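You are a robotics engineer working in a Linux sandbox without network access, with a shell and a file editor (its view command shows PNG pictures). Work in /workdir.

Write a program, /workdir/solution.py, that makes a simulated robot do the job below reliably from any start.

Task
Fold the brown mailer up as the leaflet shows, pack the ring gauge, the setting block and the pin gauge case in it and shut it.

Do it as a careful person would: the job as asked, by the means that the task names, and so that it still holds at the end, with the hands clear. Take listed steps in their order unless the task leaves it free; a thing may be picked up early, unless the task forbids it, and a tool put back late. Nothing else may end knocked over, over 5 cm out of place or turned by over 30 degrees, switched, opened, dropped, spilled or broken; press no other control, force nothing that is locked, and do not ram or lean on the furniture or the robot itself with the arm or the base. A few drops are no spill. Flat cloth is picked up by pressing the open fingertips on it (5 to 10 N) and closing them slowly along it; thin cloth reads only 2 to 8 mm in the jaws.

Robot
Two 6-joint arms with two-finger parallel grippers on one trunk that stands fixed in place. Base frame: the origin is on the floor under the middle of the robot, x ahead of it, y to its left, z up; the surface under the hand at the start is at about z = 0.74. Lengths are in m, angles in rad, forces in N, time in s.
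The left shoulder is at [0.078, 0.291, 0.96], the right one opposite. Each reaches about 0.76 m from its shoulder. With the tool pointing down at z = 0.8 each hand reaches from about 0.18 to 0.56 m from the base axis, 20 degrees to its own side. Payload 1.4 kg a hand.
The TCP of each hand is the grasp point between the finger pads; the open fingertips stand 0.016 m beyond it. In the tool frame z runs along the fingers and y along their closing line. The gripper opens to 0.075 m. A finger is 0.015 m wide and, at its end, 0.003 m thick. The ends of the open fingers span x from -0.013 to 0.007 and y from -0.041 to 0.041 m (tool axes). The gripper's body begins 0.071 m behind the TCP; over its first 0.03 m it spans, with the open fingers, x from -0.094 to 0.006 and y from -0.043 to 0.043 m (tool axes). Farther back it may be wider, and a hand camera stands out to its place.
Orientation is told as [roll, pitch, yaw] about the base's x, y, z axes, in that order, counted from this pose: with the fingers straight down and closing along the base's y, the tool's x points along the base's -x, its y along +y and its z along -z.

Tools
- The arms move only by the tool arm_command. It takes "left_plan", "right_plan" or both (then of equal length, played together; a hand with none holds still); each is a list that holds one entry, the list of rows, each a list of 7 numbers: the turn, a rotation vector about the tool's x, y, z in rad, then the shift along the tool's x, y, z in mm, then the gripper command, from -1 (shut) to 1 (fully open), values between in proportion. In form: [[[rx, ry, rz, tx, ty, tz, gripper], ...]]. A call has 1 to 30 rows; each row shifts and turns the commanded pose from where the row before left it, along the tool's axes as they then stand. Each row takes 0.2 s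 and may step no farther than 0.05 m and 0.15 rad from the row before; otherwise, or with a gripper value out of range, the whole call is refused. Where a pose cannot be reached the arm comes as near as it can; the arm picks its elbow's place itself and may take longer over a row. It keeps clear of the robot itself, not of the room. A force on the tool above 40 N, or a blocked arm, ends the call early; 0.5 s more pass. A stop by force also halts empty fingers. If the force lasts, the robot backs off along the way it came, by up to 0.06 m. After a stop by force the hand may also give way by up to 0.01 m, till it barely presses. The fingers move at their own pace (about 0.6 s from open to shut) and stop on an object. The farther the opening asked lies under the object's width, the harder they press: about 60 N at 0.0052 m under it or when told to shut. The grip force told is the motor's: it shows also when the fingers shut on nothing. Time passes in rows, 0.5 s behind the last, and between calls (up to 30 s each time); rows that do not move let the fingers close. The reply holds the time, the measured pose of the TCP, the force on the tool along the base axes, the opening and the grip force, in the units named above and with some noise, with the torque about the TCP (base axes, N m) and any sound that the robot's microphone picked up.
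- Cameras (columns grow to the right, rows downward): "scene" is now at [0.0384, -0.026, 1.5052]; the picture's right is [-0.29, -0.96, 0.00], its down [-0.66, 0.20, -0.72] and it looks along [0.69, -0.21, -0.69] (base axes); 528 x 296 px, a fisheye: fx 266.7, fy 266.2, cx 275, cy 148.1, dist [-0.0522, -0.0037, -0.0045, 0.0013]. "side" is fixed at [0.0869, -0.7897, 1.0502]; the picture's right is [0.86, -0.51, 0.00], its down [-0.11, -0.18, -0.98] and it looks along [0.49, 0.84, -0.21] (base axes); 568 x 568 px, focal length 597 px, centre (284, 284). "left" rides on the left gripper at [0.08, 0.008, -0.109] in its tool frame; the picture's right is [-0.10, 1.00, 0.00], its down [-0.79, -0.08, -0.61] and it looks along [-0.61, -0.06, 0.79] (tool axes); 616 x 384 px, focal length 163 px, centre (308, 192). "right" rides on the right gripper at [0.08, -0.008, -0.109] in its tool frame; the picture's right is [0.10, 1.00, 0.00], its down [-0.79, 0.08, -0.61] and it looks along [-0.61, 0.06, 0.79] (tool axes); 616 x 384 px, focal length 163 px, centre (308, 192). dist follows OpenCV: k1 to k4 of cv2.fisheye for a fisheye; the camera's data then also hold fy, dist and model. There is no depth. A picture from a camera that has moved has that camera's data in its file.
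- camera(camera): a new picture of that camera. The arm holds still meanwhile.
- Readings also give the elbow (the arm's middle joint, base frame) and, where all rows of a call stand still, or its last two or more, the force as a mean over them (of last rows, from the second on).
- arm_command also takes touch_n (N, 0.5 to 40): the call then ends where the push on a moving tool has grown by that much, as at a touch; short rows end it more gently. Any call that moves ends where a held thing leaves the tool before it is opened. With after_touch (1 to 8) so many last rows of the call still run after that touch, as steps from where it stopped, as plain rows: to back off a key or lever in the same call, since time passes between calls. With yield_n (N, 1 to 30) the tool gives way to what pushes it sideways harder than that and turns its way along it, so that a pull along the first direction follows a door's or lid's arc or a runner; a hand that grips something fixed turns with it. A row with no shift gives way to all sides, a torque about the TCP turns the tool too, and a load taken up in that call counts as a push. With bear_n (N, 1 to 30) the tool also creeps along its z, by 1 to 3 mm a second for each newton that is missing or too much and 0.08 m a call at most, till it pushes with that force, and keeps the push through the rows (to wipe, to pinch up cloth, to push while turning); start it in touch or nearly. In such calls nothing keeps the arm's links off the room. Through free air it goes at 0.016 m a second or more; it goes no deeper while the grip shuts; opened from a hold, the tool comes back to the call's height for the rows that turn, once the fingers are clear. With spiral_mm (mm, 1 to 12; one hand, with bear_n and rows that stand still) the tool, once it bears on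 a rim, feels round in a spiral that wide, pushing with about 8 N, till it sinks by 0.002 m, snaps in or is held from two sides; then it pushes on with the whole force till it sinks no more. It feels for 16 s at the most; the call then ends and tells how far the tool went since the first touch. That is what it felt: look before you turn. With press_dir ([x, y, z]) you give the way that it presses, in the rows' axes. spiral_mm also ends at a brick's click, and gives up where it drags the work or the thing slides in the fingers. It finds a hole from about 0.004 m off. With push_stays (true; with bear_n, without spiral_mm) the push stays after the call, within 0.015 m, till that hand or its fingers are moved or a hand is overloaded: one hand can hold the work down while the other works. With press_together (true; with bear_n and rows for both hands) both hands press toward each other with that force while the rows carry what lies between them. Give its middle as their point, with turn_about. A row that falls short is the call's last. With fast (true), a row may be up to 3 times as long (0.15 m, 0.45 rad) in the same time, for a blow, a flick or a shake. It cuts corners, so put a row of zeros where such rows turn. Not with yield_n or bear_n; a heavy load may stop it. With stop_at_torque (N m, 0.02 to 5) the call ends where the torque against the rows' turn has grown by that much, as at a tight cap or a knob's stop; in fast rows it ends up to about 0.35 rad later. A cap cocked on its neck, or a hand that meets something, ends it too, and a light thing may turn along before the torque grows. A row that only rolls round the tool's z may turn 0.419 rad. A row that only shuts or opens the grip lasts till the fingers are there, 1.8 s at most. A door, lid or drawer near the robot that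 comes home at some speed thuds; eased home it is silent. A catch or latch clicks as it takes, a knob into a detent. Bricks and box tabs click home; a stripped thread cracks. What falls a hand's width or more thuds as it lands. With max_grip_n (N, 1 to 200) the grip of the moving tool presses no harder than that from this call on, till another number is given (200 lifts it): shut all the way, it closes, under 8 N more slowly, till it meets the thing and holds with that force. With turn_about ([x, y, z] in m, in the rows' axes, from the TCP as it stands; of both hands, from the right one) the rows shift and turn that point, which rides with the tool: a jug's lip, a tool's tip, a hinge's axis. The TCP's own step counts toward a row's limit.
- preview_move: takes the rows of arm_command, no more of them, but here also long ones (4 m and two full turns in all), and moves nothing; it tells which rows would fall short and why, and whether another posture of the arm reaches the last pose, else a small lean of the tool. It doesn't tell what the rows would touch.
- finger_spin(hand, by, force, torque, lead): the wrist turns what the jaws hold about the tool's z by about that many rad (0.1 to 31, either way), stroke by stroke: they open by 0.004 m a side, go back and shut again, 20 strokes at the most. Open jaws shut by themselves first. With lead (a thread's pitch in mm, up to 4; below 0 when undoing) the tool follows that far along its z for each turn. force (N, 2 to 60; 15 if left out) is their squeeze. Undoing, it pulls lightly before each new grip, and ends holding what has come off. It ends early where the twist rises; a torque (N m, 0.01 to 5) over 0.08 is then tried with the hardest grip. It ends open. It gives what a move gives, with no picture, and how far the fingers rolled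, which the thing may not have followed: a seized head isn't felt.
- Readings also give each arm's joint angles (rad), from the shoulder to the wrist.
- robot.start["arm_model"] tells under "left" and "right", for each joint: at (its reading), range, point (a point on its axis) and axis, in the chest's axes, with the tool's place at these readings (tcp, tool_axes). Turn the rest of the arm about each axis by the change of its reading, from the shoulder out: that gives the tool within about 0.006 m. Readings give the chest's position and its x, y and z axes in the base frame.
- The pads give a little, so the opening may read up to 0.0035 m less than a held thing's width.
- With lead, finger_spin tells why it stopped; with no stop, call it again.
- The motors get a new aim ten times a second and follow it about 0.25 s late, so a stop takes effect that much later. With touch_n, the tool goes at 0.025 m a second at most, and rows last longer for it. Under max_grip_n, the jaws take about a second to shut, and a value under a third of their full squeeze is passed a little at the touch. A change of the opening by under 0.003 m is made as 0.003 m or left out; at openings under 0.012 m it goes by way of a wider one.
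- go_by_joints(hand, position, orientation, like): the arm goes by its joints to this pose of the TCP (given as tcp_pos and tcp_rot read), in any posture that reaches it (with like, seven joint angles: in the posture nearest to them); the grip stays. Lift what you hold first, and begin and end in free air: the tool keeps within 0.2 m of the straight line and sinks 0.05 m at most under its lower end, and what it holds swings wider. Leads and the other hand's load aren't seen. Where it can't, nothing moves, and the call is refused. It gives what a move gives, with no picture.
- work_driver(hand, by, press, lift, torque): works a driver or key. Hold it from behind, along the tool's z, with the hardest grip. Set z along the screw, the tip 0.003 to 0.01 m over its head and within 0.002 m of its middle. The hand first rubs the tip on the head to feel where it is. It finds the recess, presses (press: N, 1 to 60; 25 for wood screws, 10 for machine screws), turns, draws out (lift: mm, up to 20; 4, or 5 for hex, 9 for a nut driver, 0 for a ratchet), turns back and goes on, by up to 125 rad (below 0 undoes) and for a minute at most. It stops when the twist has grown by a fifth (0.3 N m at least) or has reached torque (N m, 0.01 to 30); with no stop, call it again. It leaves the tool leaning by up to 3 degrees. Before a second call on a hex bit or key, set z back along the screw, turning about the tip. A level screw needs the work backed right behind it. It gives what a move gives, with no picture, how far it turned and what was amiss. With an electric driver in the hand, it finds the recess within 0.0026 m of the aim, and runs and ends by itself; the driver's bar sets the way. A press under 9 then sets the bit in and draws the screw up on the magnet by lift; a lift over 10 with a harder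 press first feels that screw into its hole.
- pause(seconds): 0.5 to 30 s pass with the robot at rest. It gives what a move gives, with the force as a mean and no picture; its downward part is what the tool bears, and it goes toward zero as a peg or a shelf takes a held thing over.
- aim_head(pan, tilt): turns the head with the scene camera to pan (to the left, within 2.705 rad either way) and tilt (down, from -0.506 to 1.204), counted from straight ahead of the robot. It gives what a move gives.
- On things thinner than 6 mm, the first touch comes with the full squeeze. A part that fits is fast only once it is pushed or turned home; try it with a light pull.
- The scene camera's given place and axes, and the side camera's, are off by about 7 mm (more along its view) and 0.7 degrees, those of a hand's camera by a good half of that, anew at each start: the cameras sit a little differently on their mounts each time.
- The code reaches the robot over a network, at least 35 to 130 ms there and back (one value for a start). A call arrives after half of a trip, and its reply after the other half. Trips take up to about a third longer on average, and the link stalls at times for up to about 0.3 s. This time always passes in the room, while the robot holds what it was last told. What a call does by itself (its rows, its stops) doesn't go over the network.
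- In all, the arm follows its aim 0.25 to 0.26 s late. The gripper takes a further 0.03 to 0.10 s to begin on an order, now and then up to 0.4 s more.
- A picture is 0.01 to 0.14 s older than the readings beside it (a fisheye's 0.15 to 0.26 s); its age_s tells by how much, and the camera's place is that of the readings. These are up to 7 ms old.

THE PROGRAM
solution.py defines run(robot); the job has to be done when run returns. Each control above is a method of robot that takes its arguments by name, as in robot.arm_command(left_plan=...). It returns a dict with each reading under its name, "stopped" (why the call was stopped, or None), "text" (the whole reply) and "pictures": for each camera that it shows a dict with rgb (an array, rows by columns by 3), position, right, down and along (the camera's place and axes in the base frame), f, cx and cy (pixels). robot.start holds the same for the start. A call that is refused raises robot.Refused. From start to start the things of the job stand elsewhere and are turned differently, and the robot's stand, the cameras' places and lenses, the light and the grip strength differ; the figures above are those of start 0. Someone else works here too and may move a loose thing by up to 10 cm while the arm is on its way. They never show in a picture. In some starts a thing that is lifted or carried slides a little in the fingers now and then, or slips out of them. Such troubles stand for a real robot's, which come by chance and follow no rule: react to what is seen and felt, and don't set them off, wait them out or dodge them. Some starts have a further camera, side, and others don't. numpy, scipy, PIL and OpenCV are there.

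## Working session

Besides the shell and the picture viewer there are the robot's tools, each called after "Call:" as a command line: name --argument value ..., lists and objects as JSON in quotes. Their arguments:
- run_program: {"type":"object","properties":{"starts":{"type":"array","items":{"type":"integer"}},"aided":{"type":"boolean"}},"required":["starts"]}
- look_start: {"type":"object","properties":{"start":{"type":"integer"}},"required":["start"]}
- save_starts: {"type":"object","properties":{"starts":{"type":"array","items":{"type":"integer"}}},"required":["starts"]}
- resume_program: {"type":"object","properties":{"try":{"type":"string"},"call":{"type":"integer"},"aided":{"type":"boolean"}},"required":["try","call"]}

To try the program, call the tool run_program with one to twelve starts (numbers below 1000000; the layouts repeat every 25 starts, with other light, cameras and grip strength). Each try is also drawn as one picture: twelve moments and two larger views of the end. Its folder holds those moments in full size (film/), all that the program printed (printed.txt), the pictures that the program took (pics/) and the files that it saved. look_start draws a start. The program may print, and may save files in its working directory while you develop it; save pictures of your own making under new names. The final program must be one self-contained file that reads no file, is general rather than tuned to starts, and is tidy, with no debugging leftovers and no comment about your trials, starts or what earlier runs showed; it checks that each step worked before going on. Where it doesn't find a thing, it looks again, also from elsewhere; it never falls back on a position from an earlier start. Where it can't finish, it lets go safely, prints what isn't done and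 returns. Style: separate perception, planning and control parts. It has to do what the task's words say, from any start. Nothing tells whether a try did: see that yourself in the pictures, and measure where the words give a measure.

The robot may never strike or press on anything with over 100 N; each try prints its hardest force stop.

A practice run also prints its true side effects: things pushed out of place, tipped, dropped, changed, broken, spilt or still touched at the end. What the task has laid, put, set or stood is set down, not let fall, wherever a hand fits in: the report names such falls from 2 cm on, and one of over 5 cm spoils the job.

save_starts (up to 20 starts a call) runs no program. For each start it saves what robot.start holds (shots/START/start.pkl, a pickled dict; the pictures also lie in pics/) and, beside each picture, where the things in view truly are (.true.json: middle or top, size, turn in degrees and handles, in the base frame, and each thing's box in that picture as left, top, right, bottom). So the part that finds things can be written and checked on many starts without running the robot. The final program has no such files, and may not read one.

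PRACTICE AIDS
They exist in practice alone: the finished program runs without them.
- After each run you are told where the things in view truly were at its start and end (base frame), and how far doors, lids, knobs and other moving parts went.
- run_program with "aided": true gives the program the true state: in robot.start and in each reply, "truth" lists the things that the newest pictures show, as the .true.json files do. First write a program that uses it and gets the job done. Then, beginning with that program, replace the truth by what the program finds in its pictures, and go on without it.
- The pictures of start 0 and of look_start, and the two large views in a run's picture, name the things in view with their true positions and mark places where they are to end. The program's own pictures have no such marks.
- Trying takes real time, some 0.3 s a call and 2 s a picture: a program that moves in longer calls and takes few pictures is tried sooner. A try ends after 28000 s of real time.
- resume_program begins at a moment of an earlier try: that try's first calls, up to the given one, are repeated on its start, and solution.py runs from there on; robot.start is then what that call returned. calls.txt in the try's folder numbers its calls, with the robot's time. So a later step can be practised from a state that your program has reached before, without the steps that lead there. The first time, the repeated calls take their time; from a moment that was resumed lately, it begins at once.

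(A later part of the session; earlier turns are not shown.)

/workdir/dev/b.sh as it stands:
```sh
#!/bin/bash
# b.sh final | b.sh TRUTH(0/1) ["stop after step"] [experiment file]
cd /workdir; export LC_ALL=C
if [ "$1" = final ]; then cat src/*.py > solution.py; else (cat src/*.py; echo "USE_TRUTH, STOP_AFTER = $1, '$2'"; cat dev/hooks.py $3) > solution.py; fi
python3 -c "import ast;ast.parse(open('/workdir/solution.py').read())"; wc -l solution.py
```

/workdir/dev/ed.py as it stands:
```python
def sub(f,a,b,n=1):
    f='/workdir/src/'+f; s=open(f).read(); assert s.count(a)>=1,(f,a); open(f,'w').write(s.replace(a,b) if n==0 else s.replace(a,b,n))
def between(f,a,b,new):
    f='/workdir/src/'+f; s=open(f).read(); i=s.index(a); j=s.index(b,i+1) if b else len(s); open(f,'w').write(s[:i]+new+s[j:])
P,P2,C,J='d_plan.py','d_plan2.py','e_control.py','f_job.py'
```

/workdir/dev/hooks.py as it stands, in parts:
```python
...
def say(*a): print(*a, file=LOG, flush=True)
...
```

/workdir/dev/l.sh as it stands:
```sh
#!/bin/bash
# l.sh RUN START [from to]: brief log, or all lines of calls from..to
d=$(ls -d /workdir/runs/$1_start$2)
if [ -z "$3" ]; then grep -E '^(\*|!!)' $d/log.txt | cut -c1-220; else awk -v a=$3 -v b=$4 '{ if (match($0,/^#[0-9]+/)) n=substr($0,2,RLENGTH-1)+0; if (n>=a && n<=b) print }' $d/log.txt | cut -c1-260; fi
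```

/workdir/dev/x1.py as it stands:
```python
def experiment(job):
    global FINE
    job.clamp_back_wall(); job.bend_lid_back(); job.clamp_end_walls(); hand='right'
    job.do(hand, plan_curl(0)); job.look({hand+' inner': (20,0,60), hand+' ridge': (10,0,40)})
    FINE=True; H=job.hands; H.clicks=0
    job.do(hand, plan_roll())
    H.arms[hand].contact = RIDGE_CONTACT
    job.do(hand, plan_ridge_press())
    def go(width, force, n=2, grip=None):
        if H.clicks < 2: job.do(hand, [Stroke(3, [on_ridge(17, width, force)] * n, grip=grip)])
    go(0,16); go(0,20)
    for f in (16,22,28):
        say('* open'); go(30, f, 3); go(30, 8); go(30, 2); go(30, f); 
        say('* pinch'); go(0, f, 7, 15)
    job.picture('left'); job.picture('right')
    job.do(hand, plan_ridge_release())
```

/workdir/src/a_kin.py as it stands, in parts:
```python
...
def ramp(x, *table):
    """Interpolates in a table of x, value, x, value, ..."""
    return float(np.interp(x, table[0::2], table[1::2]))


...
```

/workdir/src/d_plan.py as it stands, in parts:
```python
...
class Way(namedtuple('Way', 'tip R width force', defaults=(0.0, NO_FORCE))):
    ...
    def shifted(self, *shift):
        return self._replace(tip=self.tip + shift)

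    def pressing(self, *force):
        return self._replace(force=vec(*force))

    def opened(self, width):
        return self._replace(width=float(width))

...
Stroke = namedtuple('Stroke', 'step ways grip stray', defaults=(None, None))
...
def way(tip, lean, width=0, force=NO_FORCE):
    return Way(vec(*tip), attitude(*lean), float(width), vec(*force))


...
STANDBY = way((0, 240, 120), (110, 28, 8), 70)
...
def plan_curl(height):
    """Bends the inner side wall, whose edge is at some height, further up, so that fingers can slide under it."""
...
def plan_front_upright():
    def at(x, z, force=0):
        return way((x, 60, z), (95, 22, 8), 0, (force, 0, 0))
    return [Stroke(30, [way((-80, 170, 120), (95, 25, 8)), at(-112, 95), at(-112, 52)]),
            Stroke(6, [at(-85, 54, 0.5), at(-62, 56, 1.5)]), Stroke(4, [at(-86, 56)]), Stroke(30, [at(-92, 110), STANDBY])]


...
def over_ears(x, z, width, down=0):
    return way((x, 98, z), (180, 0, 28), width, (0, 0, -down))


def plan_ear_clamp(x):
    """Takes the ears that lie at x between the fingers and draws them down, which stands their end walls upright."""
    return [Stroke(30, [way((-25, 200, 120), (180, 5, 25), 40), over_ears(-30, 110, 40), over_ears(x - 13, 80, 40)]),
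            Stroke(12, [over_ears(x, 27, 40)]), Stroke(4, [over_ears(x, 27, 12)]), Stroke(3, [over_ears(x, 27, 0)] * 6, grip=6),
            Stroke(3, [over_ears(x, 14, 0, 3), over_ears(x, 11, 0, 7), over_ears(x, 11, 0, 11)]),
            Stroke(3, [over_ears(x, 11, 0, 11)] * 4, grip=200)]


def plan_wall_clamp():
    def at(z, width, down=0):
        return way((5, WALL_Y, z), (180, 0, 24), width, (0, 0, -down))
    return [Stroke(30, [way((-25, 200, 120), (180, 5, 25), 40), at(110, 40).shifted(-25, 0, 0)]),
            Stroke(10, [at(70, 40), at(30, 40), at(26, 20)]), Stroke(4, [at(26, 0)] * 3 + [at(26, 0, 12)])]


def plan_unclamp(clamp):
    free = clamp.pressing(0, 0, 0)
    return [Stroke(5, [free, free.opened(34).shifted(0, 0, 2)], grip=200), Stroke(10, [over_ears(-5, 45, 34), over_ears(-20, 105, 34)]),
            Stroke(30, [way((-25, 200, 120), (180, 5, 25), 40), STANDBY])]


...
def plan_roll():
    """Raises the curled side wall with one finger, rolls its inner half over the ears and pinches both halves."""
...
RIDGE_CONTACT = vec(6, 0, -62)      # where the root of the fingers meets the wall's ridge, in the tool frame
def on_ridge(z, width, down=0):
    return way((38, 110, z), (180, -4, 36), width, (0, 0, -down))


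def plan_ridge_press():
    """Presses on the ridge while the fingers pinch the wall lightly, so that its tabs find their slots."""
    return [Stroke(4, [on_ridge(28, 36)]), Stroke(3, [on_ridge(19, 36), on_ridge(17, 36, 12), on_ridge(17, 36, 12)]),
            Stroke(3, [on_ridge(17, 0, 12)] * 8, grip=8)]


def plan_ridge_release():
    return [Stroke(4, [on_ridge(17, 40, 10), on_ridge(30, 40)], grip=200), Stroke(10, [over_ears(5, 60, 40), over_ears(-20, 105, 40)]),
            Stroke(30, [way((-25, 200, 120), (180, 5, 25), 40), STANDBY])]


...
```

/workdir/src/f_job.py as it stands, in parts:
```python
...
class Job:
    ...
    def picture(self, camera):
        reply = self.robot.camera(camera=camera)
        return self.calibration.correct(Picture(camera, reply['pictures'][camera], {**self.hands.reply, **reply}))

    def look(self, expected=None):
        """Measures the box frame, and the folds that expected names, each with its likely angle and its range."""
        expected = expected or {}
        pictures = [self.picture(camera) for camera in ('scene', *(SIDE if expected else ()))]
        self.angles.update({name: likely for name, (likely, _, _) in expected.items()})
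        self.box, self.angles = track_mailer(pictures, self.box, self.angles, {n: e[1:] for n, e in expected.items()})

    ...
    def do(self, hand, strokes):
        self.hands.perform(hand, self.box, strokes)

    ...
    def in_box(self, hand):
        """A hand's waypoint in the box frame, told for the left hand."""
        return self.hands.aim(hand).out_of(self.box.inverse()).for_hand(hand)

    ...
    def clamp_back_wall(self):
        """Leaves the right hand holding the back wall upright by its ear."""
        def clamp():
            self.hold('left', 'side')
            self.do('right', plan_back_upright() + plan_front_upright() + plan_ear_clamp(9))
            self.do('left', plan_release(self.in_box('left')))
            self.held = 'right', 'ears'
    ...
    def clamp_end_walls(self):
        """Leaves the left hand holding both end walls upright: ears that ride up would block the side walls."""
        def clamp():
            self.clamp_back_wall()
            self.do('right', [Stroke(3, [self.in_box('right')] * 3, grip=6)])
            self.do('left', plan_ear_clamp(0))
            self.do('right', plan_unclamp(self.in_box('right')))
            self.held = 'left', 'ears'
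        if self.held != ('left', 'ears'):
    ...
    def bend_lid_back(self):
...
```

```bash
cd /workdir; dev/l.sh 100 0 248 340
```

```text
#248 | r18 (-4 -98 80) e(1 1 -1) F(-4 -1 1) w40
#249 | r5 (9 -98 27) e(-3 -2 -4) F(0 1 1) w40
#250 | r4 (9 -98 27) e(-4 -2 -5) F(0 -1 -1) w12
#251 | r7 (9 -98 27) e(-4 -2 -6) F(-2 -1 3) w3   >> Rfe=91
#252 | r9 (9 -98 11) e(-10 -3 -6) F(1 1 14) w3   >> B=92 Rfe=89 Rbe=89
#253 | r4 (9 -98 11) e(-10 -3 -6) F(-1 0 15) w2   >> Rfe=90 Rbe=90
#254 | l10 (-10 187 57) e(3 -3 2) F(1 -1 -2) w64
#255 | l7 (0 240 120) e(2 0 1) F(-1 -2 -3) w70   >> Rw=0
* look #258 2s box (376 -2 3) err(2 -1 0) F=78/80 B=91/92 Lfe=102/91?
#259 | l15 (20 142 125) e(1 2 -5) F(-1 2 -1) w0
#260 | l12 (110 142 125) e(7 6 3) F(-4 1 1) w0   >> Lw=-42 Lid=-3 box=(378 -2 3)
#261 | l8 (30 142 125) e(5 11 1) F(3 0 0) w0   >> Lw=30
#262 | l15 (0 240 120) e(1 -1 -2) F(-4 -1 -1) w70   >> Lw=3
#263 | l20 (20 10 140) e(1 -1 -2) F(-2 4 0) w0   >> Lid=-1
#264 | l13 (122 10 140) e(-3 -6 -1) F(-5 1 2) w0   >> Rfe=89 Lid=-44 box=(379 -1 2)
#265 | l10 (30 10 140) e(0 1 -2) F(0 -1 0) w0   >> Lid=-20
#266 | l20 (0 240 120) e(0 -1 -2) F(-2 0 0) w70
* look #269 2s box (379 -1 2) err(2 -2 0) Lid=-17/-20? Lfe=102/91? Lw=3/3
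#270 | r3 (9 -96 11) e(-9 -2 -6) F(-2 0 14) w3
#271 | l18 (-13 98 80) e(0 -1 -1) F(-1 0 1) w40
#272 | l5 (0 98 27) e(-1 3 -4) F(0 -1 1) w40
#273 | l4 (0 98 27) e(-2 3 -5) F(0 0 0) w12
#274 | l7 (0 98 27) e(-2 4 -5) F(-2 1 2) w3   >> Lfe=93 Lbe=93
#275 | l9 (0 98 11) e(-2 4 -5) F(0 0 14) w3
#276 | l4 (0 98 11) e(-2 4 -5) F(0 1 14) w2
#277 | r8 (9 -96 13) e(-5 -3 -5) F(-1 0 1) w34   >> Rfe=87
#278 | r11 (-20 -98 105) e(0 2 1) F(1 0 -2) w34
#279 | r16 (0 -240 120) e(-1 0 -2) F(-2 1 -1) w71
* look #282 2s box (379 -1 2) err(-1 0 0) F=81/80 B=90/92 Lfe=102/93
#283 | l8 (2 96 13) e(-1 2 -6) F(1 -1 1) w34   >> B=79 Lfe=82 Lbe=91 Rt=-1
#284 | l11 (-20 98 105) e(2 0 0) F(0 0 -2) w34   >> Lid=-19
#285 | l16 (0 240 120) e(1 1 -2) F(-1 -1 0) w71
* look #286 1s box (379 -1 2) err(3 0 0) B=90/79 Lfe=102/82
#287 | l9 (-10 187 12) e(-1 -1 -3) F(-1 0 1) w65
#288 | l7 (-10 187 7) e(-5 1 -3) F(-2 2 23) w65   >> Lt=0
#289 | r20 (151 -132 109) e(-2 2 -3) F(5 -1 -1) w0   >> Lt=-1
#290 | r14 (53 -132 141) e(-2 1 -3) F(5 -1 -1) w0   >> Lo=1 Lid=-1 Rw=13 box=(377 -2 2)t1
#291 | r12 (108 -132 133) e(-1 0 -3) F(-3 0 -1) w0   >> Lo=0 Lid=-11 Rw=2 box=(377 -2 2)
#292 | r17 (0 -240 120) e(-2 1 -1) F(4 -1 0) w70   >> Rt=0
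#293 | r10 (-112 -60 52) e(-5 -1 -4) F(-1 0 2) w0
#294 | r9 (-62 -60 56) e(-5 0 -1) F(-4 -1 0) w0   >> F=92 B=81 box=(378 -2 2)
#295 | r6 (-86 -60 56) e(0 2 0) F(2 1 -1) w0   >> F=80
#296 | r9 (0 -240 120) e(1 0 -2) F(-4 0 0) w70   >> Rw=1
#297 | r18 (-4 -98 80) e(0 1 -2) F(-3 -2 1) w40
#298 | r5 (9 -98 27) e(-3 -2 -4) F(-2 0 2) w40
#299 | r4 (9 -98 27) e(-3 -3 -4) F(-1 0 1) w12
#300 | r7 (9 -98 27) e(-3 -2 -4) F(-1 0 3) w3   >> Rfe=90 Rbe=91
#301 | r9 (9 -98 11) e(-10 -3 -6) F(-1 0 13) w3   >> B=92 Rfe=89 Rbe=89
#302 | r4 (9 -98 11) e(-10 -3 -6) F(-2 0 14) w2
#303 | l10 (-10 187 57) e(3 -4 1) F(2 0 -2) w65
#304 | l7 (0 240 120) e(2 1 1) F(0 0 -2) w71
* look #307 2s box (378 -2 2) err(3 -1 0) F=77/80 B=95/92 Lfe=102/82?
#308 | r3 (10 -96 11) e(-10 -3 -6) F(-2 0 15) w3
#309 | l18 (-13 98 80) e(3 -1 1) F(-2 1 1) w39
#310 | l5 (0 98 27) e(-1 1 -3) F(-1 1 2) w39
#311 | l4 (0 98 27) e(-1 2 -4) F(0 0 1) w12   >> Lfe=91
#312 | l7 (0 98 27) e(-1 3 -4) F(-2 1 3) w3   >> Lfe=94 Lbe=94
#313 | l9 (0 98 11) e(-2 4 -6) F(1 0 13) w3   >> F=81 Lfe=93 Lbe=93
#314 | l4 (0 98 11) e(-2 4 -6) F(0 1 15) w2
#315 | r8 (10 -96 13) e(-5 -2 -5) F(0 0 0) w34
#316 | r11 (-20 -98 105) e(1 2 1) F(1 -1 -1) w34
#317 | r16 (0 -240 120) e(-2 1 -1) F(-2 0 0) w71
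* look #320 2s box (378 -2 2) err(1 0 1) F=81/81 B=95/92 Lfe=102/93
#321 | l8 (3 97 13) e(-1 3 -6) F(-1 1 1) w34   >> B=80 Lfe=79 Lbe=91
#322 | l11 (-20 98 105) e(1 0 0) F(2 0 -1) w34   >> F=79 Lfe=80 Lid=-12
#323 | l16 (0 240 120) e(1 0 -2) F(-2 0 0) w70
* look #324 1s box (378 -2 2) err(3 0 -1) B=95/80 Lfe=102/80
#325 | l9 (-10 187 12) e(-1 -2 -3) F(0 0 1) w64
#326 | l7 (-10 187 7) e(-6 2 -3) F(-4 2 20) w64
#327 | r20 (151 -132 109) e(-3 3 -5) F(8 0 -1) w0
#328 | r14 (53 -132 141) e(-1 2 -3) F(5 0 -2) w0   >> Lo=1 Lid=1 Rw=12 box=(377 -2 1)t1
#329 | r12 (108 -132 133) e(0 1 -3) F(-3 0 0) w0   >> Lo=0 Lid=-9 Rw=2 box=(377 -2 1)
#330 | r17 (0 -240 120) e(-2 1 -1) F(3 0 0) w70
#331 | r10 (-112 -60 52) e(-4 1 -3) F(-1 -1 1) w0
#332 | r9 (-62 -60 56) e(-4 1 -1) F(-6 -2 3) w0   >> F=92 B=81
#333 | r6 (-86 -60 56) e(-1 1 0) F(3 1 0) w0   >> F=80
#334 | r9 (0 -240 120) e(0 0 -2) F(-4 0 -2) w70   >> Rw=1
#335 | r18 (-4 -98 80) e(1 1 0) F(0 0 0) w40
#336 | r5 (9 -98 27) e(-4 -1 -5) F(-2 0 1) w40
#337 | r4 (9 -98 27) e(-3 -1 -5) F(-2 0 1) w12
#338 | r7 (9 -98 27) e(-3 -1 -5) F(-1 0 2) w3   >> Rfe=92 Rbe=91
#339 | r9 (9 -98 11) e(-10 -3 -6) F(-2 0 12) w3   >> Rfe=89 Rbe=89
#340 | r4 (9 -98 11) e(-10 -3 -6) F(-1 2 13) w2   >> Rfe=90 Rbe=90
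```

```bash
cd /workdir; PYTHONPATH=dev python3 - <<'EOF'
from ed import *
between(P, "def plan_ear_clamp(x):", "def plan_wall_clamp(", '''def plan_ear_pinch(x):
    """Takes the ears that lie at x lightly between the fingers."""
    return [Stroke(30, [way((-25, 200, 120), (180, 5, 25), 40), over_ears(-30, 110, 40), over_ears(x - 13, 80, 40)]),
            Stroke(12, [over_ears(x, 27, 40)]), Stroke(4, [over_ears(x, 27, 12)]), Stroke(3, [over_ears(x, 27, 0)] * 6, grip=6)]


def plan_ear_clamp(x):
    """Draws pinched ears down, which stands their end walls upright, and grips them."""
    return [Stroke(3, [over_ears(x, 14, 0, 3), over_ears(x, 11, 0, 7), over_ears(x, 11, 0, 11)]),
            Stroke(3, [over_ears(x, 11, 0, 11)] * 4, grip=200)]


''')
sub(J, "plan_front_upright() + plan_ear_clamp(9))", "plan_front_upright() + plan_ear_pinch(9) + plan_ear_clamp(9))")
sub(J, """            self.do('right', [Stroke(3, [self.in_box('right')] * 3, grip=6)])
            self.do('left', plan_ear_clamp(0))
            self.do('right', plan_unclamp(self.in_box('right')))
""", """            self.do('left', plan_ear_pinch(-2))
            self.do('right', plan_unclamp(self.in_box('right')))
            self.do('left', plan_ear_clamp(-2))
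""")
EOF
dev/b.sh 0 "" dev/x1.py
```

```text
1950 solution.py
```

Call:
resume_program --try "095_start0" --call 239 --aided true

```text
start 0: the program ran to its end; ended at 676 s after 81 calls; force stops 0; side effects: mailer is still touched; mailer left front ear is still touched; mailer left back ear is still touched; picture: runs/101_start0/film.png
truly, at the start (base frame, m): brown mailer middle [0.406, -0.03, 0.741], turned -68.0 degrees; ring gauge middle [0.526, 0.323, 0.748], turned -11.0 degrees; brown mailer inside top [0.409, -0.029, 0.743], turned -68.0 degrees; setting block middle [0.338, 0.319, 0.748], turned -43.0 degrees; pin gauge case middle [0.623, -0.304, 0.748], turned 59.0 degrees; brown mailer front wall middle [0.315, -0.067, 0.741], turned to 0.0 degrees (shut 90.0, open 0.0); brown mailer right front ear middle [0.364, -0.185, 0.741], turned to -0.0 degrees (shut 90.0, open 0.0); brown mailer left inner wall middle [0.323, 0.172, 0.741], turned to 0.0 degrees (shut 90.0, open 0.0); brown mailer left wall top middle [0.338, 0.136, 0.741], turned to 0.0 degrees (shut 90.0, open 0.0); brown mailer right outer wall middle [0.459, -0.16, 0.741], turned to -0.0 degrees (shut 90.0, open 0.0); brown mailer left front ear middle [0.268, 0.051, 0.741], turned to -0.0 degrees (shut 90.0, open 0.0); brown mailer left outer wall middle [0.353, 0.099, 0.741], turned to 0.0 degrees (shut 90.0, open 0.0); brown mailer right wall top middle [0.474, -0.197, 0.741], turned to 0.0 degrees (shut 90.0, open 0.0); brown mailer back wall middle [0.496, 0.007, 0.741], turned to -0.0 degrees (shut 90.0, open 0.0); brown mailer left back ear middle [0.447, 0.124, 0.741], turned to 0.0 degrees (shut 90.0, open 0.0); brown mailer right inner wall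 middle [0.488, -0.233, 0.741], turned to 0.0 degrees (shut 90.0, open 0.0)
truly, at the end (base frame, m): brown mailer middle [0.389, 0.003, 0.741], turned -86.0 degrees; ring gauge middle [0.565, 0.332, 0.748], turned -9.0 degrees; brown mailer inside top [0.393, 0.003, 0.743], turned -86.0 degrees; setting block middle [0.357, 0.392, 0.748], turned 18.0 degrees; pin gauge case middle [0.623, -0.304, 0.748], turned 59.0 degrees; brown mailer left front ear middle [0.345, 0.1, 0.78], turned to 91.0 degrees (shut 90.0, open 0.0); brown mailer left outer wall middle [0.38, 0.143, 0.742], turned to 0.2 degrees (shut 90.0, open 0.0); brown mailer left back ear middle [0.415, 0.104, 0.776], turned to 91.2 degrees (shut 90.0, open 0.0); brown mailer left wall top middle [0.377, 0.182, 0.742], turned to -0.6 degrees (shut 90.0, open 0.0); brown mailer front wall middle [0.324, -0.001, 0.778], turned to 83.6 degrees (shut 90.0, open 0.0); brown mailer right wall top middle [0.399, -0.146, 0.802], turned to 40.6 degrees (shut 90.0, open 0.0); brown mailer left inner wall middle [0.374, 0.222, 0.742], turned to 0.5 degrees (shut 90.0, open 0.0); brown mailer back wall middle [0.45, 0.007, 0.778], turned to 91.2 degrees (shut 90.0, open 0.0); brown mailer right inner wall middle [0.397, -0.112, 0.819], turned to 66.4 degrees (shut 90.0, open 0.0); brown mailer left lid wing middle [0.459, 0.127, 0.872], turned to 3.2 degrees (shut 90.0, open 0.0); brown mailer right lid wing middle [0.477, -0.111, 0.871], turned to -1.4 degrees (shut 90.0, open 0.0)
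truly, parts that move: brown mailer front wall turns from 90 (shut) to 0 (open) degrees: 0 at the start, 0 to 92.2 on the way, 83.6 at the end; brown mailer right front ear turns from 90 (shut) to 0 (open) degrees: -0 at the start, -0 to 92 on the way, 88.3 at the end; brown mailer left inner wall turns from 90 (shut) to 0 (open) degrees: 0 at the start, 0 to 0.8 on the way, 0.5 at the end; brown mailer left wall top turns from 90 (shut) to 0 (open) degrees: 0 at the start, -0.7 to 0 on the way, -0.6 at the end; brown mailer right outer wall turns from 90 (shut) to 0 (open) degrees: -0 at the start, -0 to 90.3 on the way, 51.2 at the end; brown mailer left front ear turns from 90 (shut) to 0 (open) degrees: -0 at the start, -0 to 92.8 on the way, 91 at the end; brown mailer left outer wall turns from 90 (shut) to 0 (open) degrees: 0 at the start, 0 to 0.3 on the way, 0.2 at the end; brown mailer right wall top turns from 90 (shut) to 0 (open) degrees: 0 at the start, -0.6 to 69.7 on the way, 40.6 at the end
DONE
```

```bash
cd /workdir; dev/l.sh 101 0 269 345
```

```text
#270 | l18 (-15 98 80) e(-1 1 -2) F(0 0 1) w40
#271 | l5 (-2 98 27) e(0 3 -3) F(0 -1 0) w40
#272 | l4 (-2 98 27) e(-2 4 -4) F(-1 0 1) w12
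#273 | l7 (-2 98 27) e(-2 4 -4) F(-1 0 2) w3   >> Lfe=93 Lbe=93
#274 | r8 (9 -96 13) e(-5 -3 -5) F(0 -1 -1) w34   >> F=79 Lfe=92 Lbe=92 Rfe=90 box=(380 -2 3)
#275 | r11 (-20 -98 105) e(0 1 1) F(2 2 -3) w34   >> Lfe=91
#276 | r16 (0 -240 120) e(-1 -1 -2) F(-3 1 -1) w70
#277 | l9 (-2 98 11) e(-3 4 -6) F(-1 0 12) w3   >> F=84 box=(380 -3 3)
#278 | l4 (-2 98 11) e(-3 4 -6) F(-1 0 13) w2
* look #281 2s box (380 -3 3) err(1 -1 0) F=84/84 B=91/92 Lfe=102/91
#282 | r14 (-12 -240 14) e(-4 2 -2) F(0 -1 2) w44
#283 | r14 (-12 -232 6) e(-4 5 0) F(-3 -8 6) w45
#284 | r22 (-12 -166 85) e(-3 3 3) F(0 -2 2) w44   >> Rt=67 Ri=17 box=(380 -2 3)
#285 | r12 (-12 -236 63) e(1 0 1) F(-2 1 -1) w44   >> Rt=27 Ri=4
#286 | r12 (0 -280 120) e(-2 0 -3) F(-1 1 -1) w71   >> Lid=-19
* look #289 2s box (380 -2 3) err(1 -1 0) Lfe=102/91 Rt=10/27 Ri=22/4
#290 | r15 (-2 -268 18) e(-1 -1 0) F(-5 3 2) w0   >> F=83.7 B=92.2 Lfe=91.4 Lbe=91.6 Lo=0.1 Lt=-0.7 Li=0.6 Rfe=89.5 Ro=-0.0 Rt=27.2 Ri=4.2 Lw=3.3 Rbe=89.6 Lid=-18.7 T=-0.0 Rw=-0.2
#291 | r3 (-2 -230 16) e(-4 2 -2) F(3 -2 -1) w0
#292 | r26 (-2 -113 102) e(-2 1 -3) F(-2 -2 0) w75   >> Lo=0.3 Ro=81.9 Rt=51.4 Ri=9.5
#293 | r12 (-2 -85 50) e(-4 -2 -4) F(0 1 3) w66   >> F=83.5 B=91.2 Lfe=91.2 Lbe=91.3 Rfe=90.2 Ro=90.3 Rt=56.7 Ri=73.9 Rbe=90.0
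#294 | r17 (6 -100 18) e(-9 0 0) F(-3 2 8) w9   >> F=83.4 Lfe=91.1 Rfe=89.9 Rt=64.2 Ri=115.6 Rbe=89.9
#295 | r4 (12 -104 21) e(-7 2 -3) F(-3 0 0) w30   >> F=83.5 Lfe=91.2 Lbe=91.4 Rfe=89.7 Ro=89.7 Rt=60.6 Ri=111.1 Rbe=89.6
#296 | r7 (38 -110 28) e(-5 6 -3) F(1 2 -1) w36   >> Rfe=89.6 Ro=89.8 Rt=56.0 Ri=114.6 Rw=-1.5
#297 | r8 (38 -110 17) e(-3 8 0) F(-2 1 16) w36   >> Lfe=91.1 Lbe=91.3 Ro=89.5 Rt=64.3 Ri=105.6 Rbe=89.5
#298 | r13 (38 -110 17) e(-3 10 -1) F(-4 -3 18) w9   >> B=91.1 Lfe=91.0 Lbe=91.1 Lt=-0.6 Ro=90.0 Rt=69.1 Ri=110.9 Rbe=89.6 box=(381 -2 3)
#299 | r3 (38 -110 17) e(-3 11 -2) F(-2 -1 21) w9   >> Lfe=90.9 Ri=111.0
#300 | r3 (38 -110 17) e(-5 10 -3) F(-3 -2 26) w9   >> Rt=69.0
* open
#301 | r7 (38 -110 17) e(-2 18 -1) F(-2 4 19) w30 a(3 -1 1)   >> B=91.2 Lfe=91.0 Rfe=89.5 Ro=89.8 Rt=69.6 Ri=108.2
#302 | r4 (38 -110 17) e(-1 18 1) F(-3 2 12) w30 a(3 -1 1)   >> Lbe=91.2 Lo=0.2 Rt=69.5
#303 | r3 (38 -110 17) e(0 18 2) F(-3 3 7) w30 a(3 -1 1)
#304 | r6 (38 -110 17) e(-2 18 -1) F(-2 4 18) w30 a(3 -1 2)   >> Rt=69.6 Ri=108.1
* pinch
#305 | r11 (38 -110 17) e(-2 10 -1) F(-3 0 20) w10   >> Lbe=91.1 Rfe=89.6 Ro=90.0 Rt=69.5 Ri=110.5 Rw=-1.4
* open
#306 | r7 (38 -110 17) e(-5 17 -4) F(-2 4 24) w30 a(3 0 2)   >> F=83.6 Ro=89.8 Rt=69.4 Ri=109.4
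#307 | r6 (38 -110 17) e(0 18 1) F(-1 4 11) w30 a(3 -1 1)   >> Lbe=91.2 Ro=89.9
#308 | r3 (38 -110 17) e(2 18 3) F(-2 4 7) w30 a(3 -2 1)   >> Rt=69.3 Ri=109.5
#309 | r8 (38 -110 17) e(-4 17 -3) F(-2 5 22) w30   >> Rt=69.4 Ri=109.4
* pinch
#310 | r11 (38 -110 17) e(-4 9 -4) F(-2 -2 25) w10   >> Ro=90.0 Rt=69.7 Ri=110.4
* open
#311 | r7 (38 -110 17) e(-7 17 -8) F(-1 5 27) w30 a(3 0 2)   >> Ro=89.8 Rt=69.5 Ri=109.1
#312 | r8 (38 -110 17) e(2 18 2) F(-3 3 10) w30 a(3 -2 1)   >> Rt=69.4 Ri=109.2
#313 | r3 (38 -110 17) e(2 18 3) F(-3 3 5) w30 a(3 -2 1)   >> Ri=109.3
#314 | r10 (38 -110 17) e(-6 17 -8) F(0 3 25) w30   >> Rt=69.5 Ri=109.1
* pinch
#315 | r11 (38 -110 17) e(-7 8 -8) F(0 -1 28) w12   >> Lbe=91.1 Ro=90.0 Rt=69.3 Ri=109.5
#318 | r10 (38 -110 30) e(-2 7 -1) F(1 1 -3) w40   >> Lbe=91.2 Rfe=89.5 Ro=89.3 Rt=62.7 Ri=104.4 Rbe=89.5
#319 | r11 (-20 -98 105) e(-1 -1 0) F(2 0 -1) w40   >> Rfe=88.3 Ro=51.2 Rt=40.6 Ri=66.4
#320 | r16 (0 -240 120) e(-1 0 -1) F(-2 0 1) w71   >> Li=0.5 Lw=3.2
* PRINT DONE
* end 320 F=84 B=91 Lfe=91 Lbe=91 Lo=0 Lt=-1 Li=0 Rfe=88 Ro=51 Rt=41 Ri=66 Lw=3 Rbe=90 Lid=-19 T=-0 Rw=-1
```

```bash
cd /workdir; cat > dev/x1.py <<'EOF'
def experiment(job):
    global FINE
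    job.clamp_back_wall(); job.bend_lid_back(); hand='left'
    FINE=True; H=job.hands; H.clicks=0
    def at(x, z, force=0): return way((x, 60, z), (95, 22, 8), 0, (force, 0, 0))
    def grip(g): job.do('right', [Stroke(3, [job.in_box('right')] * 3, grip=g)])
    job.do('left', [Stroke(30, [way((-80, 170, 120), (95, 25, 8)), at(-112, 95), at(-112, 52)])])
    grip(6)
    for f in (2,4,6): job.do('left', [Stroke(6, [at(-85, 54, 0.5)]*(f==2) + [at(-64, 56, f)]*2)])
    grip(200)
    job.do('left', [Stroke(4, [at(-86, 56)]), Stroke(30, [at(-92, 110), STANDBY])])
    job.do(hand, plan_curl(0)); job.look({hand+' inner': (20,0,60), hand+' ridge': (10,0,40)})
    grip(6)
    job.do(hand, plan_roll())
    H.arms[hand].contact = RIDGE_CONTACT
    job.do(hand, plan_ridge_press())
    def go(width, force, n=2, grip=None):
        if H.clicks < 2: job.do(hand, [Stroke(3, [on_ridge(17, width, force)] * n, grip=grip)])
    go(0,16); go(0,20)
    w=job.in_box('right')
    for dz,f in ((0,6),(0,2),(0,0),(2,0),(4,0),(6,0),(8,0),(10,0)):
        if H.clicks < 2: job.do('right', [Stroke(3, [w.shifted(0,0,dz).pressing(0,0,-f)]*2)])
    for f in (20,26):
        say('* open'); go(30, f, 3); say('* pinch'); go(0, f, 7, 15)
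    job.picture('left'); job.picture('right')
    job.do(hand, plan_ridge_release())
EOF
dev/b.sh 0 "" dev/x1.py
```

```text
1960 solution.py
```

Call:
resume_program --try "095_start0" --call 239 --aided true

```text
start 0: the program ran to its end; ended at 642 s after 82 calls; force stops 1, the hardest at 40 N; side effects: none; picture: runs/102_start0/film.png
truly, at the start (base frame, m): brown mailer middle [0.406, -0.03, 0.741], turned -68.0 degrees; ring gauge middle [0.526, 0.323, 0.748], turned -11.0 degrees; brown mailer inside top [0.409, -0.029, 0.743], turned -68.0 degrees; setting block middle [0.338, 0.319, 0.748], turned -43.0 degrees; pin gauge case middle [0.623, -0.304, 0.748], turned 59.0 degrees; brown mailer front wall middle [0.315, -0.067, 0.741], turned to 0.0 degrees (shut 90.0, open 0.0); brown mailer right front ear middle [0.364, -0.185, 0.741], turned to -0.0 degrees (shut 90.0, open 0.0); brown mailer left inner wall middle [0.323, 0.172, 0.741], turned to 0.0 degrees (shut 90.0, open 0.0); brown mailer left wall top middle [0.338, 0.136, 0.741], turned to 0.0 degrees (shut 90.0, open 0.0); brown mailer right outer wall middle [0.459, -0.16, 0.741], turned to -0.0 degrees (shut 90.0, open 0.0); brown mailer left front ear middle [0.268, 0.051, 0.741], turned to -0.0 degrees (shut 90.0, open 0.0); brown mailer left outer wall middle [0.353, 0.099, 0.741], turned to 0.0 degrees (shut 90.0, open 0.0); brown mailer right wall top middle [0.474, -0.197, 0.741], turned to 0.0 degrees (shut 90.0, open 0.0); brown mailer back wall middle [0.496, 0.007, 0.741], turned to -0.0 degrees (shut 90.0, open 0.0); brown mailer left back ear middle [0.447, 0.124, 0.741], turned to 0.0 degrees (shut 90.0, open 0.0); brown mailer right inner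 wall middle [0.488, -0.233, 0.741], turned to 0.0 degrees (shut 90.0, open 0.0)
truly, at the end (base frame, m): brown mailer middle [0.394, 0.003, 0.741], turned -91.0 degrees; ring gauge middle [0.565, 0.332, 0.748], turned -9.0 degrees; brown mailer inside top [0.398, 0.003, 0.743], turned -91.0 degrees; setting block middle [0.357, 0.392, 0.748], turned 18.0 degrees; pin gauge case middle [0.623, -0.304, 0.748], turned 59.0 degrees; brown mailer right inner wall middle [0.39, -0.216, 0.742], turned to 0.5 degrees (shut 90.0, open 0.0); brown mailer left inner wall middle [0.398, 0.222, 0.743], turned to 0.2 degrees (shut 90.0, open 0.0); brown mailer right wall top middle [0.391, -0.177, 0.742], turned to -0.3 degrees (shut 90.0, open 0.0); brown mailer left wall top middle [0.397, 0.183, 0.742], turned to 0.2 degrees (shut 90.0, open 0.0); brown mailer right lid wing middle [0.498, -0.118, 0.865], turned to -0.3 degrees (shut 90.0, open 0.0); brown mailer left lid wing middle [0.502, 0.12, 0.865], turned to 0.2 degrees (shut 90.0, open 0.0); brown mailer right outer wall middle [0.391, -0.137, 0.742], turned to 0.1 degrees (shut 90.0, open 0.0); brown mailer left outer wall middle [0.396, 0.143, 0.742], turned to 0.4 degrees (shut 90.0, open 0.0); brown mailer right back ear middle [0.433, -0.1, 0.781], turned to 86.4 degrees (shut 90.0, open 0.0); brown mailer right front ear middle [0.351, -0.099, 0.781], turned to 85.4 degrees (shut 90.0, open 0.0); brown mailer left back ear middle [0.437, 0.104, 0.781], turned to 86.0 degrees (shut 90.0, open 0.0)
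truly, parts that move: brown mailer front wall turns from 90 (shut) to 0 (open) degrees: 0 at the start, 0 to 92.2 on the way, 79.7 at the end; brown mailer right front ear turns from 90 (shut) to 0 (open) degrees: -0 at the start, -0 to 92 on the way, 85.4 at the end; brown mailer left inner wall turns from 90 (shut) to 0 (open) degrees: 0 at the start, 0 to 0.8 on the way, 0.2 at the end; brown mailer left wall top turns from 90 (shut) to 0 (open) degrees: 0 at the start, -0.7 to 0.3 on the way, 0.2 at the end; brown mailer right outer wall turns from 90 (shut) to 0 (open) degrees: -0 at the start, -0.3 to 0.3 on the way, 0.1 at the end; brown mailer left front ear turns from 90 (shut) to 0 (open) degrees: -0 at the start, -0 to 91.4 on the way, 91.1 at the end; brown mailer left outer wall turns from 90 (shut) to 0 (open) degrees: 0 at the start, 0 to 0.9 on the way, 0.4 at the end; brown mailer right wall top turns from 90 (shut) to 0 (open) degrees: 0 at the start, -0.6 to 0 on the way, -0.3 at the end
Could not experiment: a move fell short: stopped in row 3 (left hand): the force on the tool passed its limit at 40 N (the readings are from after the stop); the commanded pose is now the measured one
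```

```bash
cd /workdir; dev/l.sh 102 0 269 345
```

```text
#270 | l10 (-112 60 52) e(0 3 -3) F(0 1 2) w0   >> F=79.8 B=92.2 Lfe=91.2 Lbe=90.6 Lo=0.1 Lt=-0.7 Li=0.6 Rfe=89.3 Ro=0.1 Rt=-0.5 Ri=0.5 Lw=3.1 Rbe=89.6 Lid=-20.0 T=-0.0 Rw=-0.4
#271 | r3 (9 -96 11) e(-8 -2 -6) F(-1 0 14) w3   >> F=79.7 Rfe=89.4
#272 | l10 (-64 60 56) e(-7 2 -2) F(-6 2 1) w0   >> F=80.5 Rfe=89.1 Ro=0.0 Rbe=89.8 box=(383 -1 0)
#273 | l2 (-64 60 56) e(3 4 -1) F(-4 2 0) w0   >> F=82.1 B=92.1 Rfe=88.8 Ro=0.2 Rbe=90.1 box=(388 -1 -2)
#274 | l2 (-64 60 56) e(8 4 -1) F(-6 3 0) w0   >> F=82.5 B=92.0 Rfe=88.6 Ro=0.3 Rbe=90.3 box=(390 -2 -3)
#275 | r3 (9 -96 11) e(-6 -3 -6) F(-3 -2 16) w3   >> F=82.6 Rfe=88.3 Ro=0.2 Rbe=89.5 box=(391 -2 -3)
#276 | l6 (-86 60 56) e(5 2 -2) F(1 -1 -2) w0   >> B=92.1 Rfe=88.1 Ro=0.1 Rbe=89.2 box=(390 -1 -3)
#277 | l9 (0 240 120) e(0 2 -2) F(-3 -1 0) w70   >> Rfe=88.0 Rbe=89.0
#278 | l14 (-12 240 14) e(-1 0 -3) F(0 1 2) w44   >> Rfe=87.9 Rbe=88.8 box=(389 -1 -2)
#279 | l14 (-12 232 6) e(-1 2 -2) F(-2 9 4) w44   >> Lt=-0.6 Rfe=88.0 Ri=0.4 box=(389 -2 -2)
#280 | l22 (-12 166 85) e(-5 -6 -2) F(-3 2 0) w44   >> Lt=0.3 Rbe=88.7
#281 | l12 (-12 236 63) e(5 0 2) F(-2 0 -1) w44   >> Li=0.5 box=(388 -2 -2)
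#282 | l12 (0 280 120) e(1 0 -3) F(-2 -2 -1) w71   >> Lid=-19.6 box=(388 -2 -1)
* look #285 2s box (388 -2 -1) err(3 0 0) Lfe=102/91? Lt=10/0 Li=-9/0
#286 | r3 (5 -96 11) e(-6 -4 -6) F(-1 -1 14) w3   >> B=92.0 Rfe=87.7 Rbe=88.5
#287 | l15 (-2 268 18) e(1 1 -1) F(-2 -2 2) w0
#288 | l3 (-2 230 16) e(-1 -1 -4) F(2 0 0) w0   >> Rbe=88.6
#289 | l26 (-2 113 102) e(-1 -2 -3) F(-3 2 0) w75   >> B=92.1
#290 | l12 (-2 85 50) e(-11 16 -15) F(1 -2 0) w66 a(3 3 0)
#291 | l17 (6 100 18) e(-6 5 -4) F(-1 0 5) w2   >> Lfe=88.3 Lbe=88.3 Ro=0.0
#292 | l4 (12 104 21) e(-3 4 -4) F(-1 -1 0) w30   >> B=92.0 Ro=0.1
#293 | l7 (38 110 28) e(-1 2 -2) F(2 -1 0) w36   >> Lw=0.2
#294 | l8 (38 110 17) e(-7 6 -10) F(-2 1 12) w36   >> Ro=0.0
#295 | l13 (38 110 17) e(-5 -3 -11) F(-4 0 11) w3   >> Lfe=91.4 Lbe=87.5 Lo=0.0 Ro=0.1 Rbe=88.5
#296 | l3 (38 110 17) e(-5 -3 -11) F(-3 0 14) w3   >> Lfe=91.3
#297 | l3 (38 110 17) e(-6 -3 -12) F(-2 -1 17) w3
#298 | r3 (5 -96 11) e(-4 -4 -5) F(-2 -1 9) w3   >> Ro=0.0
#299 | r3 (5 -96 11) e(-4 -4 -4) F(1 -2 7) w3
#300 | r2 (5 -96 11) e(-3 -4 -4) F(-1 -2 4) w3
#301 | r2 (5 -96 13) e(-3 -4 -6) F(-1 -1 0) w3
#302 | r2 (5 -96 15) e(-3 -4 -7) F(2 0 1) w3
#303 | r2 (5 -96 17) e(-3 -4 -8) F(2 0 -3) w3   >> F=82.5 Lbe=87.6 Lo=0.3 Rfe=87.6 Rbe=88.4
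#304 | r2 (5 -96 19) e(-3 -4 -9) F(1 0 -3) w3   >> Lo=0.5 Rfe=87.5 Rbe=88.3
#305 | r2 (5 -96 21) e(-4 -5 -10) F(3 0 -4) w3   >> Lbe=87.8 Lo=0.7 Rfe=86.1 Ro=-0.1 Rbe=87.0 box=(387 -1 -2)t1
* open
#306 | l7 (38 110 17) e(-6 7 -13) F(-2 0 17) w29   >> B=91.3 Lfe=84.1 Lbe=87.0 Li=0.3 Rfe=86.2 Ro=-0.2 Rbe=87.1 box=(386 -2 -1)t1
* pinch
#307 | l11 (38 110 17) e(-4 -4 -12) F(-2 0 16) w3   >> F=81.3 B=90.8 Lfe=91.3 Lbe=89.9 Lo=0.6 Rfe=85.1 Rbe=86.1 box=(385 -2 -2)t1
* open
#308 | l7 (38 110 17) e(-6 7 -12) F(-4 1 25) w30   >> B=90.6 Lfe=91.2 Lo=0.9 Lt=0.2 Rfe=85.0 Rbe=86.0 box=(386 -1 -2)t1
* pinch
#309 | l11 (38 110 17) e(-4 -3 -13) F(-4 1 22) w3   >> F=80.8 Lbe=90.0 Rfe=85.1 Rbe=86.2 box=(385 -2 -2)t1
#312 | l10 (38 110 30) e(3 -4 -20) F(0 1 0) w20 a(-1 -3 1)   >> B=90.5 Lfe=91.1 Lo=0.5 Ro=-0.3 box=(386 -2 -2)
!! #312 ['stopped in row 3 (left hand): the force on the tool passed its limit at 40 N (the readings are from after the stop); the commanded pose is n']
* PRINT Could not experiment: a move fell short: stopped in row 3 (left hand): the force on the tool passed its limit at 40 N (the readings are from after the stop); the commanded pose is now the measured one
#316 | l5 (40 107 11) e(0 3 0) F(1 -1 -1) w75   >> B=90.3 Lo=0.4 Rfe=85.7 Rbe=86.7 box=(386 -2 -2)
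#317 | l11 (12 104 120) e(1 1 1) F(2 -1 -2) w75   >> F=80.6 Rfe=85.4 Rbe=86.4 Lid=-19.2
#318 | r6 (-2 -103 12) e(1 -1 0) F(0 1 0) w75   >> F=79.7 B=78.8 Ro=0.1 Rt=-0.3 Ri=0.5
#319 | r10 (-21 -104 120) e(1 0 2) F(-1 -1 -3) w75   >> Lid=-19.1 Rw=-0.3
#320 | l12 (0 240 120) e(-1 0 -2) F(-4 0 0) w69
#321 | r11 (0 -240 120) e(1 0 -1) F(-4 0 0) w72
* end 321 F=80 B=79 Lfe=91 Lbe=86 Lo=0 Lt=0 Li=0 Rfe=85 Ro=0 Rt=-0 Ri=0 Lw=0 Rbe=86 Lid=-19 T=-0 Rw=-0
```

```bash
cd /workdir; PYTHONPATH=dev python3 - <<'EOF'
from ed import *
sub(P, "return way((x, 98, z), (180, 0, 28), width, (0, 0, -down))", "return way((x, 98, z), (180, 0, ramp(x, -30, 28, -2, 19, 9, 28)), width, (0, 0, -down))")
EOF
cat > dev/x1.py <<'EOF'
def experiment(job):
    global FINE
    job.clamp_back_wall(); job.bend_lid_back(); job.clamp_end_walls(); hand='right'
    job.do(hand, plan_curl(0)); job.look({hand+' inner': (20,0,60), hand+' ridge': (10,0,40)})
    FINE=True; H=job.hands; H.clicks=0
    def grip(g): job.do('left', [Stroke(3, [job.in_box('left')] * 4, grip=g)])
    job.do(hand, plan_roll())
    H.arms[hand].contact = RIDGE_CONTACT
    job.do(hand, plan_ridge_press())
    def go(width, force, n=2, grip=None):
        if H.clicks < 2: job.do(hand, [Stroke(3, [on_ridge(17, width, force)] * n, grip=grip)])
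    go(0,16); go(0,20)
    for g in (8,4,2,1):
        if H.clicks < 2: say('* grip', g); grip(g)
    if H.clicks < 2:
        say('* unclamp'); job.do('left', [Stroke(3, [job.in_box('left').opened(12)] * 4)]); go(0,20)
        say('* open'); go(30, 20, 3); say('* pinch'); go(0, 20, 7, 8)
    if H.clicks < 2:
        say('* reclamp'); job.do('left', [Stroke(4, [over_ears(-2, 11, 14), over_ears(-2, 27, 14)]), plan_ear_pinch(-2)[-1], plan_ear_clamp(-2)[0]]); go(0,20); go(0,26)
    job.picture('left'); job.picture('right')
    job.do(hand, plan_ridge_release())
EOF
dev/b.sh 0 "" dev/x1.py
```

```text
1955 solution.py
```

Call:
resume_program --try "095_start0" --call 239 --aided true

```text
start 0: the program ran to its end; ended at 755 s after 116 calls; force stops 0; side effects: mailer is still touched; mailer left front ear is still touched; mailer left back ear is still touched; picture: runs/103_start0/film.png
truly, at the start (base frame, m): brown mailer middle [0.406, -0.03, 0.741], turned -68.0 degrees; ring gauge middle [0.526, 0.323, 0.748], turned -11.0 degrees; brown mailer inside top [0.409, -0.029, 0.743], turned -68.0 degrees; setting block middle [0.338, 0.319, 0.748], turned -43.0 degrees; pin gauge case middle [0.623, -0.304, 0.748], turned 59.0 degrees; brown mailer front wall middle [0.315, -0.067, 0.741], turned to 0.0 degrees (shut 90.0, open 0.0); brown mailer right front ear middle [0.364, -0.185, 0.741], turned to -0.0 degrees (shut 90.0, open 0.0); brown mailer left inner wall middle [0.323, 0.172, 0.741], turned to 0.0 degrees (shut 90.0, open 0.0); brown mailer left wall top middle [0.338, 0.136, 0.741], turned to 0.0 degrees (shut 90.0, open 0.0); brown mailer right outer wall middle [0.459, -0.16, 0.741], turned to -0.0 degrees (shut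 90.0, open 0.0); brown mailer left front ear middle [0.268, 0.051, 0.741], turned to -0.0 degrees (shut 90.0, open 0.0); brown mailer left outer wall middle [0.353, 0.099, 0.741], turned to 0.0 degrees (shut 90.0, open 0.0); brown mailer right wall top middle [0.474, -0.197, 0.741], turned to 0.0 degrees (shut 90.0, open 0.0); brown mailer back wall middle [0.496, 0.007, 0.741], turned to -0.0 degrees (shut 90.0, open 0.0); brown mailer left back ear middle [0.447, 0.124, 0.741], turned to 0.0 degrees (shut 90.0, open 0.0); brown mailer right inner wall middle [0.488, -0.233, 0.741], turned to 0.0 degrees (shut 90.0, open 0.0)
truly, at the end (base frame, m): brown mailer middle [0.384, -0.004, 0.741], turned -88.0 degrees; ring gauge middle [0.565, 0.332, 0.748], turned -9.0 degrees; brown mailer inside top [0.388, -0.003, 0.743], turned -88.0 degrees; setting block middle [0.357, 0.392, 0.748], turned 18.0 degrees; pin gauge case middle [0.623, -0.304, 0.748], turned 59.0 degrees; brown mailer left front ear middle [0.344, 0.095, 0.779], turned to 90.6 degrees (shut 90.0, open 0.0); brown mailer left outer wall middle [0.379, 0.136, 0.742], turned to 0.1 degrees (shut 90.0, open 0.0); brown mailer left back ear middle [0.414, 0.097, 0.776], turned to 90.8 degrees (shut 90.0, open 0.0); brown mailer left wall top middle [0.378, 0.176, 0.742], turned to -0.6 degrees (shut 90.0, open 0.0); brown mailer front wall middle [0.319, -0.006, 0.778], turned to 84.5 degrees (shut 90.0, open 0.0); brown mailer left inner wall middle [0.377, 0.215, 0.742], turned to 0.5 degrees (shut 90.0, open 0.0); brown mailer back wall middle [0.445, -0.002, 0.778], turned to 90.9 degrees (shut 90.0, open 0.0); brown mailer left lid wing middle [0.455, 0.118, 0.873], turned to -1.0 degrees (shut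 90.0, open 0.0); brown mailer right lid wing middle [0.464, -0.12, 0.873], turned to -1.3 degrees (shut 90.0, open 0.0); brown mailer right wall top middle [0.388, -0.104, 0.815], turned to 84.0 degrees (shut 90.0, open 0.0); brown mailer right outer wall middle [0.388, -0.107, 0.778], turned to 89.7 degrees (shut 90.0, open 0.0)
truly, parts that move: brown mailer front wall turns from 90 (shut) to 0 (open) degrees: 0 at the start, 0 to 92.2 on the way, 84.5 at the end; brown mailer right front ear turns from 90 (shut) to 0 (open) degrees: -0 at the start, -0 to 92 on the way, 89.5 at the end; brown mailer left inner wall turns from 90 (shut) to 0 (open) degrees: 0 at the start, 0 to 0.8 on the way, 0.5 at the end; brown mailer left wall top turns from 90 (shut) to 0 (open) degrees: 0 at the start, -0.7 to 0 on the way, -0.6 at the end; brown mailer right outer wall turns from 90 (shut) to 0 (open) degrees: -0 at the start, -0.2 to 90.3 on the way, 89.7 at the end; brown mailer left front ear turns from 90 (shut) to 0 (open) degrees: -0 at the start, -0 to 94.1 on the way, 90.6 at the end; brown mailer left outer wall turns from 90 (shut) to 0 (open) degrees: 0 at the start, 0 to 0.4 on the way, 0.1 at the end; brown mailer right wall top turns from 90 (shut) to 0 (open) degrees: 0 at the start, -0.6 to 84 on the way, 84 at the end
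DONE
```

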